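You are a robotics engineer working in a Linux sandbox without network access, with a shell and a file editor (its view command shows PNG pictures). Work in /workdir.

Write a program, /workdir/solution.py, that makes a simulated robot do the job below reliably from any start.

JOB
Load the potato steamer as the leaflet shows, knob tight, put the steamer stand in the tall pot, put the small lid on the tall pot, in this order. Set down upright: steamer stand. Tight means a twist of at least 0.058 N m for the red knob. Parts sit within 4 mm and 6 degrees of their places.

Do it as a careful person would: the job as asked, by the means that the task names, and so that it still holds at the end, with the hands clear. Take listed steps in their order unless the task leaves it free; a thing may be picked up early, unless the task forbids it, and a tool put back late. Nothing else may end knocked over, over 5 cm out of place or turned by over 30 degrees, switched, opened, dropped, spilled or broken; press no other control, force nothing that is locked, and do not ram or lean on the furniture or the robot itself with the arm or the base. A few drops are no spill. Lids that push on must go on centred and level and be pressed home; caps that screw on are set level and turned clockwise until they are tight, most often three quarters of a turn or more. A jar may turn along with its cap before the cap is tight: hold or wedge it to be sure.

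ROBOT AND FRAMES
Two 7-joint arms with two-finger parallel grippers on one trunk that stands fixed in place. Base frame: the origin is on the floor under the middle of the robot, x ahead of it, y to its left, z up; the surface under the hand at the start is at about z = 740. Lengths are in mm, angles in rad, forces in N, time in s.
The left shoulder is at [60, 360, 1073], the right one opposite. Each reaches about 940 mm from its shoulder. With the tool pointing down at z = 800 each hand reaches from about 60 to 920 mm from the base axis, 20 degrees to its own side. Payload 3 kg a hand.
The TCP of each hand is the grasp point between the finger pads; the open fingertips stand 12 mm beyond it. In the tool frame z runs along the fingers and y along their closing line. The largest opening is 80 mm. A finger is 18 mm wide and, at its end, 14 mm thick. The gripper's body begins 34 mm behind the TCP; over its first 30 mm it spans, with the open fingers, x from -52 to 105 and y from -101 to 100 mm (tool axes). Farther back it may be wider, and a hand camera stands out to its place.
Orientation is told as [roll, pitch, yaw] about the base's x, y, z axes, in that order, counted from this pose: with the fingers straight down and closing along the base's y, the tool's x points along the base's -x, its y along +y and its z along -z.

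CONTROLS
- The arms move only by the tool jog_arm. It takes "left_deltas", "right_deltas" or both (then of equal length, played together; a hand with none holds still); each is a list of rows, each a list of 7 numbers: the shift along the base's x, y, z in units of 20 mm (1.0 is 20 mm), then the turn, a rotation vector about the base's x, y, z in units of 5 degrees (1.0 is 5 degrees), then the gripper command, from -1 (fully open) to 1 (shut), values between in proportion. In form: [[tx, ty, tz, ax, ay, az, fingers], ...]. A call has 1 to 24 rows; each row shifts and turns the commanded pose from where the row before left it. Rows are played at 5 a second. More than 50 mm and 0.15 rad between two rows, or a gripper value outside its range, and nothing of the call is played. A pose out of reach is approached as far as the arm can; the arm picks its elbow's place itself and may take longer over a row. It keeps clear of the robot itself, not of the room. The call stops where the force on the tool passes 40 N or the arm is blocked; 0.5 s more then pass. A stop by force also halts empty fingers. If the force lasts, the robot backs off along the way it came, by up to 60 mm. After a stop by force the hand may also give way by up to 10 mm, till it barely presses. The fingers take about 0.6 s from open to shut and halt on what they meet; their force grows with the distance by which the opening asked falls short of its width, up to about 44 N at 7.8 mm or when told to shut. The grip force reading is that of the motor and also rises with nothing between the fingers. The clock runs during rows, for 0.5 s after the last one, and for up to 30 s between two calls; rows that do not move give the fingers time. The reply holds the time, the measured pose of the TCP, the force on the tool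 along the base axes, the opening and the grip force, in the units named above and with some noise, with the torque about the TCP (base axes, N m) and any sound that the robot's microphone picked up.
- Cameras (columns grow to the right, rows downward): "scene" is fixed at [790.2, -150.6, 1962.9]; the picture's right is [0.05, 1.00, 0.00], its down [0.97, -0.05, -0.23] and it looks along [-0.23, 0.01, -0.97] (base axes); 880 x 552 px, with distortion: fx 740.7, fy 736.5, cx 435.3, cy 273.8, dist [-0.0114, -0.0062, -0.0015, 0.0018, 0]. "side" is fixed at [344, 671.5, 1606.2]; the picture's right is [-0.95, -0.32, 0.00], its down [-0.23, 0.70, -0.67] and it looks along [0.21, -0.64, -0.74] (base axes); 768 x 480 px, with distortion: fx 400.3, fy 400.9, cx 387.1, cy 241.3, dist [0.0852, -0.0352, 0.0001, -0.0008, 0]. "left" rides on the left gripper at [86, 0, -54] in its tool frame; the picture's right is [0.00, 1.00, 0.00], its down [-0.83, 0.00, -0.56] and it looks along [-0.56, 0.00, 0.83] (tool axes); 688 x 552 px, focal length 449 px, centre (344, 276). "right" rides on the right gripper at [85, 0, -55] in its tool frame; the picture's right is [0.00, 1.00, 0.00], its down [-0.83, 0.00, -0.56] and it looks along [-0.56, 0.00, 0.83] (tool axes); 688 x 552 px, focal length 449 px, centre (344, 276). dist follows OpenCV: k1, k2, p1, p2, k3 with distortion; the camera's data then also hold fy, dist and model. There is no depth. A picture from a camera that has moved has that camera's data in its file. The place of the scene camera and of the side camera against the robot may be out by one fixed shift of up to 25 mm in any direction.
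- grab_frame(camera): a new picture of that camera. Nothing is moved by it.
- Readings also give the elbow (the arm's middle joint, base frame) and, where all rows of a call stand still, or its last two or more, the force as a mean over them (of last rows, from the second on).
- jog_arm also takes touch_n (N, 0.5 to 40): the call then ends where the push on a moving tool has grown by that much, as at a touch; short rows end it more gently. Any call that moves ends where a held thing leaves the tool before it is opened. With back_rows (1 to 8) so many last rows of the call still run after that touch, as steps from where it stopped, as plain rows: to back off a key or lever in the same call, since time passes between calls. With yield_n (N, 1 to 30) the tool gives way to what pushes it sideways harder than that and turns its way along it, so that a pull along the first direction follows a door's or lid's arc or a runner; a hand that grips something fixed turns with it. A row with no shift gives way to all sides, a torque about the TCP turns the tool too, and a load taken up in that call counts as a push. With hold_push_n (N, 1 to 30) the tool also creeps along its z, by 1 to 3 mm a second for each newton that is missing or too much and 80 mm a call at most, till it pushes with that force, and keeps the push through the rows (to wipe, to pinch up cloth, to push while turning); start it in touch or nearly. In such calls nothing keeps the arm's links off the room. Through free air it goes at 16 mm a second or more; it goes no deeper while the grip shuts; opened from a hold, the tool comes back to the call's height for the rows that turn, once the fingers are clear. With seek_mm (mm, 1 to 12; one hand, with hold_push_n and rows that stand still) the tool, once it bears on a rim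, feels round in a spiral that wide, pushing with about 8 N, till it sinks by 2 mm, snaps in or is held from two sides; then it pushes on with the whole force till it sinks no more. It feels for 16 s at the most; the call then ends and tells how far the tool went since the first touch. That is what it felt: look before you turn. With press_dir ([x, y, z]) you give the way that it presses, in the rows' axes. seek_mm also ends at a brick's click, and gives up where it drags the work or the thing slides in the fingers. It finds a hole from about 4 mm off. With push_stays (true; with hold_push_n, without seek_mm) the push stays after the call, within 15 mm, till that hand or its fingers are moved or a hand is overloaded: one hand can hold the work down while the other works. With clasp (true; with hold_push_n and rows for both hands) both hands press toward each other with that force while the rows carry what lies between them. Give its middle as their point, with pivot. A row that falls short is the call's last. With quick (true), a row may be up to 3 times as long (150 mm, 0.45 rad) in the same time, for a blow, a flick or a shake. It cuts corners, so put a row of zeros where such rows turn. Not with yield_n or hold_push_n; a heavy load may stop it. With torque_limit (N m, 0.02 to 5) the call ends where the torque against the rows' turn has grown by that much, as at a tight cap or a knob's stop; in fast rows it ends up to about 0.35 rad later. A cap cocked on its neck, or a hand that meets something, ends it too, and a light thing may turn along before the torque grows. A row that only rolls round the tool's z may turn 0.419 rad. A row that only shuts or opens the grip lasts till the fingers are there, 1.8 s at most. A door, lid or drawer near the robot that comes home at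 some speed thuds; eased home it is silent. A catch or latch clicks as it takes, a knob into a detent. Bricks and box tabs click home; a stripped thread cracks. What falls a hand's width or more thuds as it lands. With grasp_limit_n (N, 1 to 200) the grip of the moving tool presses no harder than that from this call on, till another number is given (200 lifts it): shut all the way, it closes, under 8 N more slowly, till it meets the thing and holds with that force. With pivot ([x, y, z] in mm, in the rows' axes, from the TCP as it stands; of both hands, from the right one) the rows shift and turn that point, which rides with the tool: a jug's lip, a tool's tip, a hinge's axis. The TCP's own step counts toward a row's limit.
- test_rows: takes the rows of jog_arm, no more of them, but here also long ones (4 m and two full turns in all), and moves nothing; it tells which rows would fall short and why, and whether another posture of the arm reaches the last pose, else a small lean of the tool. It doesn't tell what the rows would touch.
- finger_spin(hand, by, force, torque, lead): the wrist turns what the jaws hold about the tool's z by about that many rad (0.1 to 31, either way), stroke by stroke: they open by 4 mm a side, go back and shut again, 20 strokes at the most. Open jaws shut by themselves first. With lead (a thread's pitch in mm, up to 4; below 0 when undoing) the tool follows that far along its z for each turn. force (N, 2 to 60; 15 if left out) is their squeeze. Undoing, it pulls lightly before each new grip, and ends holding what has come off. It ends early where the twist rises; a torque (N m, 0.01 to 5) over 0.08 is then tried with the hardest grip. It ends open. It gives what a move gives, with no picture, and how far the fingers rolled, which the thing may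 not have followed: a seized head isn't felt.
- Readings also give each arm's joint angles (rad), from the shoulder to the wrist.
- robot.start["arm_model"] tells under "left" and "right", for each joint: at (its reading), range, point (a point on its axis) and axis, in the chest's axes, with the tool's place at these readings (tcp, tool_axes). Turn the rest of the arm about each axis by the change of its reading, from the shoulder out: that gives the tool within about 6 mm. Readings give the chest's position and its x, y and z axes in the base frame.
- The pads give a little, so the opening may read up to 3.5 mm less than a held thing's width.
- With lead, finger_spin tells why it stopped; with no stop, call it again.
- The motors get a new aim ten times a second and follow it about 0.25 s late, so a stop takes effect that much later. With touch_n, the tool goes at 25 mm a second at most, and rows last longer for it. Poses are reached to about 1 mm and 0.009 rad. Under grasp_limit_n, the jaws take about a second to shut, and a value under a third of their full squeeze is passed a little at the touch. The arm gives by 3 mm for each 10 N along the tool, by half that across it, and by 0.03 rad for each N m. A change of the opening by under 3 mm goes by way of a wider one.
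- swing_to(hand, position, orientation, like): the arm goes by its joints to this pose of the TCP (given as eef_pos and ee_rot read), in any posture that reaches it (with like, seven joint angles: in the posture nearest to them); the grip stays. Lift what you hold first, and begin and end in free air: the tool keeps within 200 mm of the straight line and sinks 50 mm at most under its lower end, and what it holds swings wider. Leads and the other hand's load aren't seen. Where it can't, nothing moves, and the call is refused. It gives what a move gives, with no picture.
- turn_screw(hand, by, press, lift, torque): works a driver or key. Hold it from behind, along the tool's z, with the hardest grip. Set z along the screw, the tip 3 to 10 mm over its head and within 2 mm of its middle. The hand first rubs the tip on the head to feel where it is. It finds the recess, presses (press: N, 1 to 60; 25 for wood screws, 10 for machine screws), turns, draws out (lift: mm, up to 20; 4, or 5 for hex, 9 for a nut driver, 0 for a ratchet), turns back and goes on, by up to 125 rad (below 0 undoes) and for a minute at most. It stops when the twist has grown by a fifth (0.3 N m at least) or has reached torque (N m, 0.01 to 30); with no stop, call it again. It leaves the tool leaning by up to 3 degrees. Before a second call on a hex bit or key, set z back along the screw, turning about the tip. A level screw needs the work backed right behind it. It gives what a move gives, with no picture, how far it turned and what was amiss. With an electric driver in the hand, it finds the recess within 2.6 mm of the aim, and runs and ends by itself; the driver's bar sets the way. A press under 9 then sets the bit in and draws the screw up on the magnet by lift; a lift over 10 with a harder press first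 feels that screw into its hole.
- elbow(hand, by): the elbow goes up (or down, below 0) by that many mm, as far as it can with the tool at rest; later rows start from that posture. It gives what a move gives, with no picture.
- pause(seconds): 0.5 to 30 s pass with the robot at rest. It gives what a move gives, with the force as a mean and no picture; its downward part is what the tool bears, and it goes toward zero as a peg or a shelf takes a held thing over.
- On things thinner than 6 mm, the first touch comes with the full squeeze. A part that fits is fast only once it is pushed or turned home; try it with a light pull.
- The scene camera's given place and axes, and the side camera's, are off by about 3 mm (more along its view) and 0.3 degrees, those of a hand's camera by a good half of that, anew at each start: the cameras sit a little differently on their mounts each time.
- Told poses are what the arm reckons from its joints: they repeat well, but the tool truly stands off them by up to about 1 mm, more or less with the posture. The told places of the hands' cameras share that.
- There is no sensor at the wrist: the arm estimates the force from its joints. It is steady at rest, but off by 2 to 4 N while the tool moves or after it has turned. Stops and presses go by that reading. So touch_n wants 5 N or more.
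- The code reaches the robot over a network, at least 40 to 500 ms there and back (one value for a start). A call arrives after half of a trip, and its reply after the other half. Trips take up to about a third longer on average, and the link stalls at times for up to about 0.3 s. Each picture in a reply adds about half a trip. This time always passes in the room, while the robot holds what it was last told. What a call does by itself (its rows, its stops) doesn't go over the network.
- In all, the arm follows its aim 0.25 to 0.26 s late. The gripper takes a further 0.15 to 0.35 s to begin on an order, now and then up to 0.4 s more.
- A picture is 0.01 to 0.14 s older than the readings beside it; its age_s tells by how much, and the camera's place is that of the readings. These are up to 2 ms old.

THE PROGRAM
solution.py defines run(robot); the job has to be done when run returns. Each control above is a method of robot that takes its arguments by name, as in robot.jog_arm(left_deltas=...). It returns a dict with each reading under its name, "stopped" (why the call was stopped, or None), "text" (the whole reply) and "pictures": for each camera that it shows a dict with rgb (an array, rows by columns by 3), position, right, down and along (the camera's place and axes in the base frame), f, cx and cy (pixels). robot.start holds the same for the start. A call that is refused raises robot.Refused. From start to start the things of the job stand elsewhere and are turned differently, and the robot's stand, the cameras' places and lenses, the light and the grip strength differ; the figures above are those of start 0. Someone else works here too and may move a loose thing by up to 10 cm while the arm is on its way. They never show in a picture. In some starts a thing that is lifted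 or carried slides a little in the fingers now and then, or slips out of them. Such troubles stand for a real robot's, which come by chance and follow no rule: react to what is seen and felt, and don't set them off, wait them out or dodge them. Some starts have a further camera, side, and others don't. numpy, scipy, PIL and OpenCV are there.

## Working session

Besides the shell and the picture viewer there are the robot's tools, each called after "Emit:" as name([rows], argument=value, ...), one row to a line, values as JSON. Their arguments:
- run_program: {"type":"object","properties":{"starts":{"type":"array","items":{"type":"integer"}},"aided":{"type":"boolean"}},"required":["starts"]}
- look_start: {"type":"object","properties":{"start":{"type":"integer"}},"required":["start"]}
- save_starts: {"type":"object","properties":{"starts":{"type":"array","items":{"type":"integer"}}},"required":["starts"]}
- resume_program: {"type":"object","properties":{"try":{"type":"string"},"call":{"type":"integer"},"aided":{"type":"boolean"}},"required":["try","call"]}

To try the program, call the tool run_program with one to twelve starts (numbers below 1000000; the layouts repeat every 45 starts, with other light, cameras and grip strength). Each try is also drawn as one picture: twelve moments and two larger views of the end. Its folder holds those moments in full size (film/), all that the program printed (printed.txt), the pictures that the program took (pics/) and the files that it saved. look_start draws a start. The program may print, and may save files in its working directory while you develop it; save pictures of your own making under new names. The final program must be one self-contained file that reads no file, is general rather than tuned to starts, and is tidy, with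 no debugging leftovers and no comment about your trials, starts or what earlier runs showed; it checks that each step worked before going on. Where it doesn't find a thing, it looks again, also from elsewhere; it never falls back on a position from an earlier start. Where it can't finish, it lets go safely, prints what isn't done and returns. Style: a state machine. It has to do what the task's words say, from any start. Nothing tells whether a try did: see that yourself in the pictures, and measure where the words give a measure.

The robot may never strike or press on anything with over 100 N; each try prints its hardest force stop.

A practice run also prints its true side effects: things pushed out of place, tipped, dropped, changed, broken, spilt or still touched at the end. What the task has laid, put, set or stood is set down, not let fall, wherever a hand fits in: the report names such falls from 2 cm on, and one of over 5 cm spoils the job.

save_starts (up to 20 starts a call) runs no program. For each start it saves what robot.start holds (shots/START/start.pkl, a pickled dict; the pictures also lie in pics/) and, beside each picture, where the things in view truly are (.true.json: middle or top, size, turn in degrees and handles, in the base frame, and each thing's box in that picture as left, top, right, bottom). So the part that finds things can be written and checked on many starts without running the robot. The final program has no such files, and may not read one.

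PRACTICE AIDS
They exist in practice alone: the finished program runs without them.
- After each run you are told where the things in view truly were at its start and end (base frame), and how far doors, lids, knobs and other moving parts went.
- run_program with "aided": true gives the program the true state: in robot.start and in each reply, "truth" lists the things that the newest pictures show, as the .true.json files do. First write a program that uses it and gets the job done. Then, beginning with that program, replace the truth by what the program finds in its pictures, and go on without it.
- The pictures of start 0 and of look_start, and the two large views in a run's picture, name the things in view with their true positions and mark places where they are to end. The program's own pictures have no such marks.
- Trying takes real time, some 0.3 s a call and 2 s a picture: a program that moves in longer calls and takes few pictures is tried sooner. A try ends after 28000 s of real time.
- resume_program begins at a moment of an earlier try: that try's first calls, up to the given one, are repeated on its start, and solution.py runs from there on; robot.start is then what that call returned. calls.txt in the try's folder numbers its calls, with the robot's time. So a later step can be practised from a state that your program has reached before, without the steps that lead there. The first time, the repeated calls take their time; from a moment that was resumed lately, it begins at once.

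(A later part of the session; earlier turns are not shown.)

```bash
cd /workdir && sed -n 1,430p dev/p4_job.py
```

```text
# --------------------------------------------------------------------- the job

PARK = {"left": np.array([370.0, 560, 1200, 0, 0, 30]), "right": np.array([390.0, -345, 1300, 0, 0, 0])}
# Lookouts: how far short of the leaflet, y of the left and of the right hand, tilt.
LOOKOUTS = [(290, 370, -100, 28), (290, 90, -350, 28), (150, 90, -350, 18), (150, 370, -110, 18),
            (260, 230, -230, 28), (130, 240, -220, 22), (330, 480, 0, 30), (200, 0, -360, 30)]
LEAST_LOOKOUTS, LOOKOUT_Z = 4, 1130.0
PLATE_CARRY_Z, LID_CARRY_Z, STAND_CARRY_Z = 1000.0, 1020.0, 1105.0
STAND_STRIDE, STAND_TILTS = 5.0, (0, 8, -8, 16, -16, -22)
HUB_GRIP, PLATE_OPENING, PLATE_TILTS = HUB_TOP - 4.0, 50.0, (45, 42)
ROD_ROOM = 97.0
FIRST_CUP_YAW = 180.0
POTATO_DEPTH, POTATO_OPENING, POTATO_FORCE = 7.5, 50.0, 25.0
POTATO_TILTS = (0, 15, -15, -22, 25, 35)
KNOB_DEPTH, KNOB_OPENING, KNOB_TILTS = 7.5, 46.0, (0, 12, -12, -22, 22, 32)
KNOB_TIPPINGS = [(-22, 68), (46, -68)]
KNOB_SEARCH = [(0, 0), (-1.8, 0), (1.8, 0), (-0.9, 1.6), (0.9, -1.6), (0.9, 1.6), (-0.9, -1.6),
               (-3.6, 0), (3.6, 0), (-2.7, 1.6), (2.7, -1.6), (2.7, 1.6), (-2.7, -1.6)]
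STROKE, SNUG_STEP = 268.0, 22.3
LIGHT_PRESS, FIRM_PRESS = 2.0, 4.0
STAND_TOLERANCE, LID_TOLERANCE, CUP_TOLERANCE, TURN_TOLERANCE = 2.0, 2.8, 2.8, 3.5
MOST_SETBACKS, MOST_STEPS = 5, 200


class State(Enum):
    """Each state is run by the method of Job that has its name."""
    SURVEY = "look over the table"
    CALIBRATE = "true up the cameras"
    INSPECT_STAND = "check what is on the stand"
    TAKE_PLATE = "take a plate"
    THREAD_PLATE = "put the plate on the rod"
    ALIGN_PLATE = "turn the top plate so that its cups are over those below"
    TAKE_POTATO = "take a potato"
    SEAT_POTATO = "put the potato in a cup"
    CENTRE_POTATO = "shift a potato to the middle of its cup"
    FREE_KNOB = "move the knob to where it can be gripped from above"
    INSPECT_KNOB = "check how the knob lies"
    RIGHT_KNOB = "stand the knob up"
    TAKE_KNOB = "take the knob"
    SET_KNOB = "set the knob on the rod"
    TIGHTEN_KNOB = "tighten the knob"
    TAKE_STAND = "take the stand"
    LOWER_STAND = "put the stand in the pot"
    INSPECT_POT = "check the stand in the pot"
    CENTRE_STAND = "shift the stand to the middle of the pot"
    TAKE_LID = "take the lid"
    SET_LID = "put the lid on the pot"
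    INSPECT_LID = "check the lid on the pot"
    RECOVER = "put back what is held and rise"
    GIVE_UP = "set down what could not be put back"
    FINISH = "take the hands away"


def first_of(sightings, name):
    if not sightings:
        raise Setback(f"the {name} is not where it was expected")
    return sightings[0]


def distinct(sightings, spacing):
    """The best sighting of each thing; first those that the most pictures agree on."""
    kept = []
    for thing in sorted(sightings, key=lambda thing: -thing.score):
        same = [other for other in kept if apart(thing.place, other.place) <= spacing]
        if not same:
            kept.append(replace(thing))
        elif apart(thing.place, same[0].place) < 12:
            same[0].score += thing.score
    return sorted(kept, key=lambda thing: -thing.score)


class Job:
    def __init__(self, robot):
        self.robot = robot
        self.scene = Scene()
        self.arms = Arms(robot, self.scene)
        self.hand = "left"
        self.plan = None
        self.held = None
        self.failed_plans, self.free_places = [], []
        self.stray = self.lowest_plate = None
        self.wood, self.pad_fits = {}, {hand: [] for hand in HANDS}
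        self.calibrated = False
        self.knob_top, self.knob_turned = UP, 0.0
        self.knob_moved = self.knob_tight = self.stand_in_pot = self.lid_on = False
        self.setbacks, self.touch_ups = Counter(), Counter()

    def run(self):
        state = State.SURVEY
        for _ in range(MOST_STEPS):
            if state is State.FINISH or self.setbacks[self.progress()] > MOST_SETBACKS:
                break
            state = self.step(state)
        if state is not State.FINISH:
            self.step(State.RECOVER)
            self.step(State.GIVE_UP)
        self.step(State.FINISH)

    def step(self, state):
        try:
            return getattr(self, state.name.lower())()
        except (Setback, self.robot.Refused, ValueError, cv2.error) as trouble:
            print(f"Could not {state.value}: {trouble}.")
            self.setbacks[self.progress()] += 1
            self.failed_plans += [self.plan] if self.plan else []
            return State.RECOVER

    def potatoes_left(self):
        return len(CUP_ANGLES) * (TIERS - self.scene.tiers) + len(self.scene.empty_cups)

    def progress(self):
        return self.scene.tiers, self.potatoes_left(), self.knob_tight, self.stand_in_pot

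    def may_touch_up(self, name, most=3):
        """A thing that is a little off its place is set right a few times at the most."""
        self.touch_ups[name, self.progress()] += 1
        return self.touch_ups[name, self.progress()] <= most

    # ------------------------------------------------------------ shared moves

    def plan_transfer(self, source, target, tilts, hands=HANDS, **turning):
        starts = {hand: self.arms.pose(hand) for hand in hands}
        return plan_transfer(source, target, tilts, starts, self.failed_plans, **turning)

    def plan_tight_grip(self, source, target, tilts):
        """Where room is short, the hand also leans sideways, and takes a thing at another tilt than it leaves it."""
        plans = [self.plan_transfer(source, target, tilts)]
        if plans[0].cost > AWKWARD:
            source = replace(source, floor=source.point[2] - POTATO_MIDDLE + 1)
            others = [self.plan_transfer(replace(source, roll=roll), target, (*tilts, 45), lean=lean)
                      for roll, lean in product((0, 12, -12), (0, 20, -20))]
            plans += [replace(plan, cost=plan.cost + AWKWARD / 2) for plan in others]
        return cheapest(plans)

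    def park(self, hand):
        if abs(self.arms.pose(hand) - PARK[hand]).max() > 20:
            self.arms.travel(hand, PARK[hand])

    def use(self, hand):
        """Work with this hand from now on, with the other one out of its way."""
        self.hand = hand
        self.park(HANDS[hand == "left"])

    def look_at(self, point, distance, yaw=None):
        yaw = self.arms.pose(self.hand)[5] if yaw is None else yaw
        self.arms.travel(self.hand, plan_look(self.hand, yaw, point, distance, self.scene.posts()))
        return self.arms.look(self.hand)

    def approach(self, plan, hover):
        self.plan = plan
        self.use(plan.hand)
        self.arms.opening[self.hand] = plan.opening
        self.arms.travel(self.hand, raised(plan.take, hover))

    def take(self, thing, name, plan_for, find, hover, width, force=FULL_FORCE):
        """Go over a thing, look at it again from close by or, if it is hidden there, from above, and grip it."""
        def fitting_plan():
            plan = plan_for(thing)
            if plan.cost >= BARRED:
                raise Setback(f"the hand does not fit at the {name}")
            return plan

        plan = fitting_plan()
        for _ in range(3):
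            self.approach(plan, hover)
            sightings = (find(self.arms.look(self.hand), thing.place, 20)
                         or find(self.look_at(plan.take[:3], 280), thing.place, 20))
            vars(thing).update(vars(first_of(sightings, name)))
            plan = fitting_plan()
            if plan.hand == self.plan.hand and np.allclose(plan.take[3:], self.plan.take[3:]):
                break
        self.approach(plan, hover)
        self.arms.travel(self.hand, raised(plan.take, 22), stride=25)
        self.arms.feel(self.hand, plan.take, stride=5)
        if self.arms.pose(self.hand)[2] > plan.take[2] + 2.5 + min(self.setbacks[self.progress()], 2):
            raise Setback(f"the fingers met something beside the {name}")
        self.arms.grip(self.hand, width, force)
        pose = self.arms.pose(self.hand)
        self.held = thing.seen_from(pose[:3], tool_axes(pose))

    def lower(self, pose, slow_from, beyond, force=8.0):
        """Bring the held thing down to a pose, slowly at the end. Gives the height left over."""
        self.arms.move({self.hand: [raised(pose, slow_from + 15), raised(pose, slow_from)]})
        self.arms.feel(self.hand, raised(pose, -beyond), force)
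        return self.arms.pose(self.hand)[2] - pose[2]

    def nudge(self, plan, width):
        """Grip a thing on the stand softly, and shift or turn it a little without lifting it."""
        if plan.cost < BARRED:
            self.approach(plan, 30)
            if self.lower(plan.take, 15, 0) < 3:
                self.arms.grip(self.hand, width, SOFT_FORCE)
                across = np.linspace(plan.take, at_z(plan.leave, plan.take[2]), 6)
                self.arms.move({self.hand: [*across[1:], plan.leave]})
            self.let_go()
        return State.INSPECT_STAND

    def let_go(self, height=TRAVEL_Z):
        self.arms.let_go(self.hand, self.plan.opening, height)

    def on_ground(self, find, middle):
        """Wraps a finder of small things so that it also tells their height and the rims round them."""
        def find_with_ground(view, near, reach):
            things = find(view, near, reach)
            for thing in things:
                ground, thing.rims = read_ground(view, thing.place, self.wood[self.hand])
                thing.place = view.on_level(view.pixel(thing.place), ground + middle)
            return things
        return find_with_ground

    def confirm_stand(self, view):
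        """Make sure that the stand is where it was, and note how it stands now."""
        scene = self.scene
        seen = first_of(find_stand(view, scene.stand.place, 12, scene.tiers), "stand")
        twist = wrap(seen.yaw - scene.stand.yaw, 120)
        if scene.empty_cups and abs(twist) > 15:
            raise Setback("the stand has turned")
        scene.stand = replace(seen, axes=turn("z", scene.stand.yaw + twist))

    # ----------------------------------------------------------------- looking

    def survey(self):
        scene, views = self.scene, []
        for count, (short, left_y, right_y, tilt) in enumerate(LOOKOUTS, 1):
            self.arms.opening = dict.fromkeys(HANDS, WIDE_OPEN)
            goals = {hand: pose_at((np.clip(scene.back - short, 400, 670), y, LOOKOUT_Z), tilt, 0)
                     for hand, y in zip(HANDS, (left_y, right_y))}
            self.arms.move({hand: plan_way(hand, self.arms.pose(hand), goal, TRAVEL_Z, scene.posts())
                            for hand, goal in goals.items()})
            for hand in HANDS:
                self.arms.straighten(hand)
                views.append(self.arms.look(hand))
                if not self.calibrated:
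                    self.learn_camera(hand, views[-1])
            if count >= LEAST_LOOKOUTS or not self.calibrated:
                missing = self.take_stock(views)
            if count >= LEAST_LOOKOUTS and not missing:
                break
        if {"stand", "pot", "lid"} & set(missing):
            raise Setback("not found: " + ", ".join(missing))
        if not self.calibrated:
            return State.CALIBRATE
        if self.stand_in_pot:
            return State.TAKE_LID
        return State.INSPECT_POT if scene.stand.place[2] > TABLE_Z + 4 else State.INSPECT_STAND

    def learn_camera(self, hand, view):
        """Note how the wood looks to a camera, and how that camera sits on its mount."""
        self.wood.setdefault(hand, wood_warmth(view))
        self.pad_fits[hand].append(calibrate_on_pads(view))
        self.arms.camera_error[hand] = np.median(self.pad_fits[hand], axis=0)
        view.correct(self.arms.camera_error[hand])

    def take_stock(self, views):
        """Note where the things are in these pictures. Gives the names of those that are missing."""
        scene = self.scene

        def everywhere(find, z, spacing):
            return distinct([thing for view in views for thing in view.all(find, z)], spacing)

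        def best(things, otherwise=None):
            return max(things, key=lambda thing: thing.score, default=otherwise)

        scene.pot = best(everywhere(find_pot, TABLE_Z, 100), scene.pot if self.stand_in_pot else None)
        stand_found = self.stand_in_pot or self.recognise_stand(views, everywhere)
        lids = [lid for lid in everywhere(find_lid, TABLE_Z, 40) if not self.behind_stand(lid)]
        if self.stand_in_pot:
            lids += everywhere(find_lid, self.lid_seat()[2], 40)
        scene.lid = best(lids)
        scene.plates, scene.potatoes, scene.knob = [], [], None
        if stand_found and scene.tiers < TIERS:
            scene.plates = [plate for plate in everywhere(find_plates, TABLE_Z + TRAY_FLOOR, 100)
                            if all(apart(plate.place, thing.place) > 70 for thing in (scene.stand, scene.lid) if thing)]
        scene.widen()
        if stand_found and self.potatoes_left():
            scene.potatoes = [potato for potato in everywhere(find_potatoes, TABLE_Z + 2 + POTATO_MIDDLE, 24)
                              if potato.place[0] < scene.back + 60 * potato.seen_twice
                              and not self.behind_stand(potato)]
        if stand_found and not scene.knob_set:
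            scene.knob = best(everywhere(find_knobs, TABLE_Z + 2 + KNOB_MIDDLE, 24))
        scene.widen()
        found = {"stand": stand_found, "pot": scene.pot, "lid": scene.lid, "knob": scene.knob or scene.knob_set,
                 "plates": len(scene.plates) >= TIERS - scene.tiers,
                 "potatoes": len(scene.potatoes) >= self.potatoes_left()}
        return [name for name, there in found.items() if not there]

    def recognise_stand(self, views, everywhere):
        """Find the stand near its last place or in the pot, with a plate more or less than thought."""
        scene = self.scene
        options = []
        if scene.stand and self.calibrated:
            places = [at_height(scene.stand.place, TABLE_Z)]
            if self.knob_tight and scene.pot:
                places = [place for place in places if apart(place, scene.pot.place) > POT_RADIUS]
                places.append(at_height(scene.pot.place, TABLE_Z + POT_FLOOR))
            counts = [tiers for tiers in range(1, TIERS + 1) if abs(tiers - scene.tiers) <= (not scene.knob_set)]
            options = [(stand, tiers) for view, place, tiers in product(views, places, counts)
                       for stand in find_stand(view, place, 130, tiers, 0.5)]
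            for stand, _ in options:
                stand.score -= min(apart(stand.place, place) for place in places) / 300
        if scene.tiers <= 1:
            bare = everywhere(find_bare_stand, TABLE_Z, 100)
            options += [(stand, 0) for stand in bare if stand.seen_twice or not options]
        if options:
            scene.stand, tiers = max(options, key=lambda option: option[0].score)
            if tiers != scene.tiers:
                scene.empty_cups = list(CUP_ANGLES) if tiers > scene.tiers else []
                scene.tiers = tiers
        return bool(options)

    def behind_stand(self, thing):
        """Whether the line of sight to a sighting passes through the plates on the stand."""
        stand, sight = self.scene.stand, thing.eye - thing.place
        heights = [stand.place[2] + tier_foot(tier + 1) + CUP_SEAT for tier in range(self.scene.tiers)]
        crossings = [thing.place + sight * (z - thing.place[2]) / sight[2] for z in heights]
        return any(apart(point, stand.place) < PLATE_RADIUS for point in crossings)

    def calibrate(self):
        """Looks at the stand from opposite sides tell how each camera is turned on its mount."""
        looks = []
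        for hand, yaw in (("right", 0), ("left", -135), ("left", 45)):
            self.use(hand)
            view = self.look_at(self.scene.stand.place, 340, yaw)
            self.confirm_stand(view)
            looks.append((HANDS.index(hand), view, view.pixel(self.scene.stand.place)))
        errors = np.array([self.arms.camera_error[hand] for hand in HANDS])

        def misfit(x):
            errors[:, 3:5] = x[2:].reshape(2, 2)
            misses = []
            for index, view, pixel in looks:
                view.correct(errors[index])
                misses.append(view.on_level(pixel, TABLE_Z)[:2] - x[:2])
            return np.r_[np.ravel(misses), x[2:] / 10]

        fit = least_squares(misfit, np.r_[self.scene.stand.place[:2], np.zeros(4)])
        if abs(misfit(fit.x)).max() > 1.5:
            raise Setback("the stand moved between the looks")
        self.arms.camera_error = dict(zip(HANDS, errors))
        self.scene.stand.place = at_height(fit.x, TABLE_Z)
        self.calibrated = True
        return State.TAKE_PLATE

    def inspect_stand(self):
        """Look down on the stand, and see whether anything on it has to be set right."""
        scene = self.scene
        self.use(self.hand)
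        top = scene.stand.place + max(tier_foot(scene.tiers) + PLATE_DISC, 0) * UP
        view = self.look_at(top, TRAVEL_Z + 95 - top[2])
        scene.stand = first_of(find_stand(view, scene.stand.place, 30, scene.tiers, 0.55), "stand")
        if scene.knob_set and not self.knob_tight and not knob_on_rod(view, scene.stand):
            scene.knob_set = False
            raise Setback("the knob is not on the rod")
        cups = dict(zip(CUP_ANGLES, read_cups(view, scene.stand, scene.tiers) if scene.tiers else []))
        expected, scene.empty_cups = scene.empty_cups, [angle for angle, (_, potato) in cups.items() if not potato]
        on_plate = find_potatoes(view, top + POTATO_MIDDLE * UP, PLATE_RADIUS) if scene.empty_cups else []
        for potato in on_plate:
            off = {angle: apart(potato.place, seat) for angle, (seat, _) in cups.items()}
            if min(off.values()) > CUP_RADIUS / 2 and self.may_touch_up("loose potato"):
                self.stray = min(scene.empty_cups, key=off.get), potato
                return State.CENTRE_POTATO
        if len(scene.empty_cups) > len(expected):
            raise Setback("a potato is not in its cup")
        askew = TURN_TOLERANCE < abs(self.plate_twist()) < 25
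        if askew and not scene.empty_cups and not scene.knob_set and self.may_touch_up("plate"):
            return State.ALIGN_PLATE
        for angle, (seat, potato) in cups.items():
            if potato and apart(potato.place, seat) > CUP_TOLERANCE and self.may_touch_up("potato"):
                self.stray = angle, potato
                return State.CENTRE_POTATO
        return self.next_step()

    def next_step(self):
        """What the leaflet asks for next."""
        scene = self.scene
        if self.better_knob_place():
            return State.FREE_KNOB
        if scene.empty_cups:
            return State.TAKE_POTATO
        if scene.tiers < TIERS:
            return State.TAKE_PLATE
        if scene.knob_set:
            return State.TAKE_STAND if self.knob_tight else State.TIGHTEN_KNOB
        if not scene.knob:
            raise Setback("the knob is not to be seen")
        return State.INSPECT_KNOB if self.knob_moved else State.TAKE_KNOB

    # ------------------------------------------------------------------ plates

    def hub_spot(self, tier):
        stand = self.scene.stand
        return Spot(stand.place + (tier_foot(tier) + HUB_GRIP) * UP, 0, PLATE_OPENING, self.scene.posts(stand))

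    def plate_twist(self):
        """How far the top plate has to turn to stand like the lowest one."""
        stand, lowest = self.scene.stand, self.lowest_plate
        return wrap(lowest.yaw - stand.yaw, 120) if lowest and apart(lowest.place, stand.place) < 8 else 0.0

    def plan_plate(self, plate):
        """The hand leans far over, so that the rod can pass it; the cups end over those below."""
        scene = self.scene
        source = Spot(plate.place + HUB_GRIP * plate.axes[:, 2], 0, PLATE_OPENING, scene.posts(plate))
        twist = wrap((scene.stand.yaw if scene.tiers else FIRST_CUP_YAW) - plate.yaw, 120)
        return self.plan_transfer(source, self.hub_spot(scene.tiers + 1), PLATE_TILTS, twist=twist, period=120)

    def take_plate(self):
        scene = self.scene
        scene.plates.sort(key=lambda plate: self.plan_plate(plate).cost + apart(plate.place, scene.stand.place) / 100)
        plate = first_of(scene.plates, "plate")
        self.take(plate, "plate", self.plan_plate, partial(find_plates, least=0.4), 140, HUB_WIDTH)
        self.held.place[1] -= (self.held.place + HUB_GRIP * self.held.axes[:, 2])[1]
        scene.plates = [other for other in scene.plates if other is not plate]
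        if plate.slant < 2:
            self.free_places += map(Thing, plate.place + KNOB_MIDDLE * UP + 18 * heading(plate.yaw + CUP_ANGLES))
        return State.THREAD_PLATE

    def measure_held_plate(self, view):
        """Note how the plate lies in the fingers, which it may have slid or swung in."""
        fits = []
        for swing, slide in product((0, -5, 5), (0, -4)):
            slid = replace(self.held, place=self.held.place + slide * self.held.axes[:, 2])
            guess = slid.carried_by(view.tcp, view.tool @ turn("y", swing))
            fits.append(fit_rings(view, PLATE_RINGS + HUB_RINGS, guess, 10, 10, (14, 7, 4, 2)))
        plate = max(fits, key=lambda fit: fit.score)
        if plate.score < 0.2:
            raise Setback("the plate does not show in the fingers as it should")
        self.held = plate.seen_from(view.tcp, view.tool)
        view.hide(drum(plate.place, PLATE_RADIUS + 1, [PLATE_DISC], plate.axes))

    def thread_plate(self):
```

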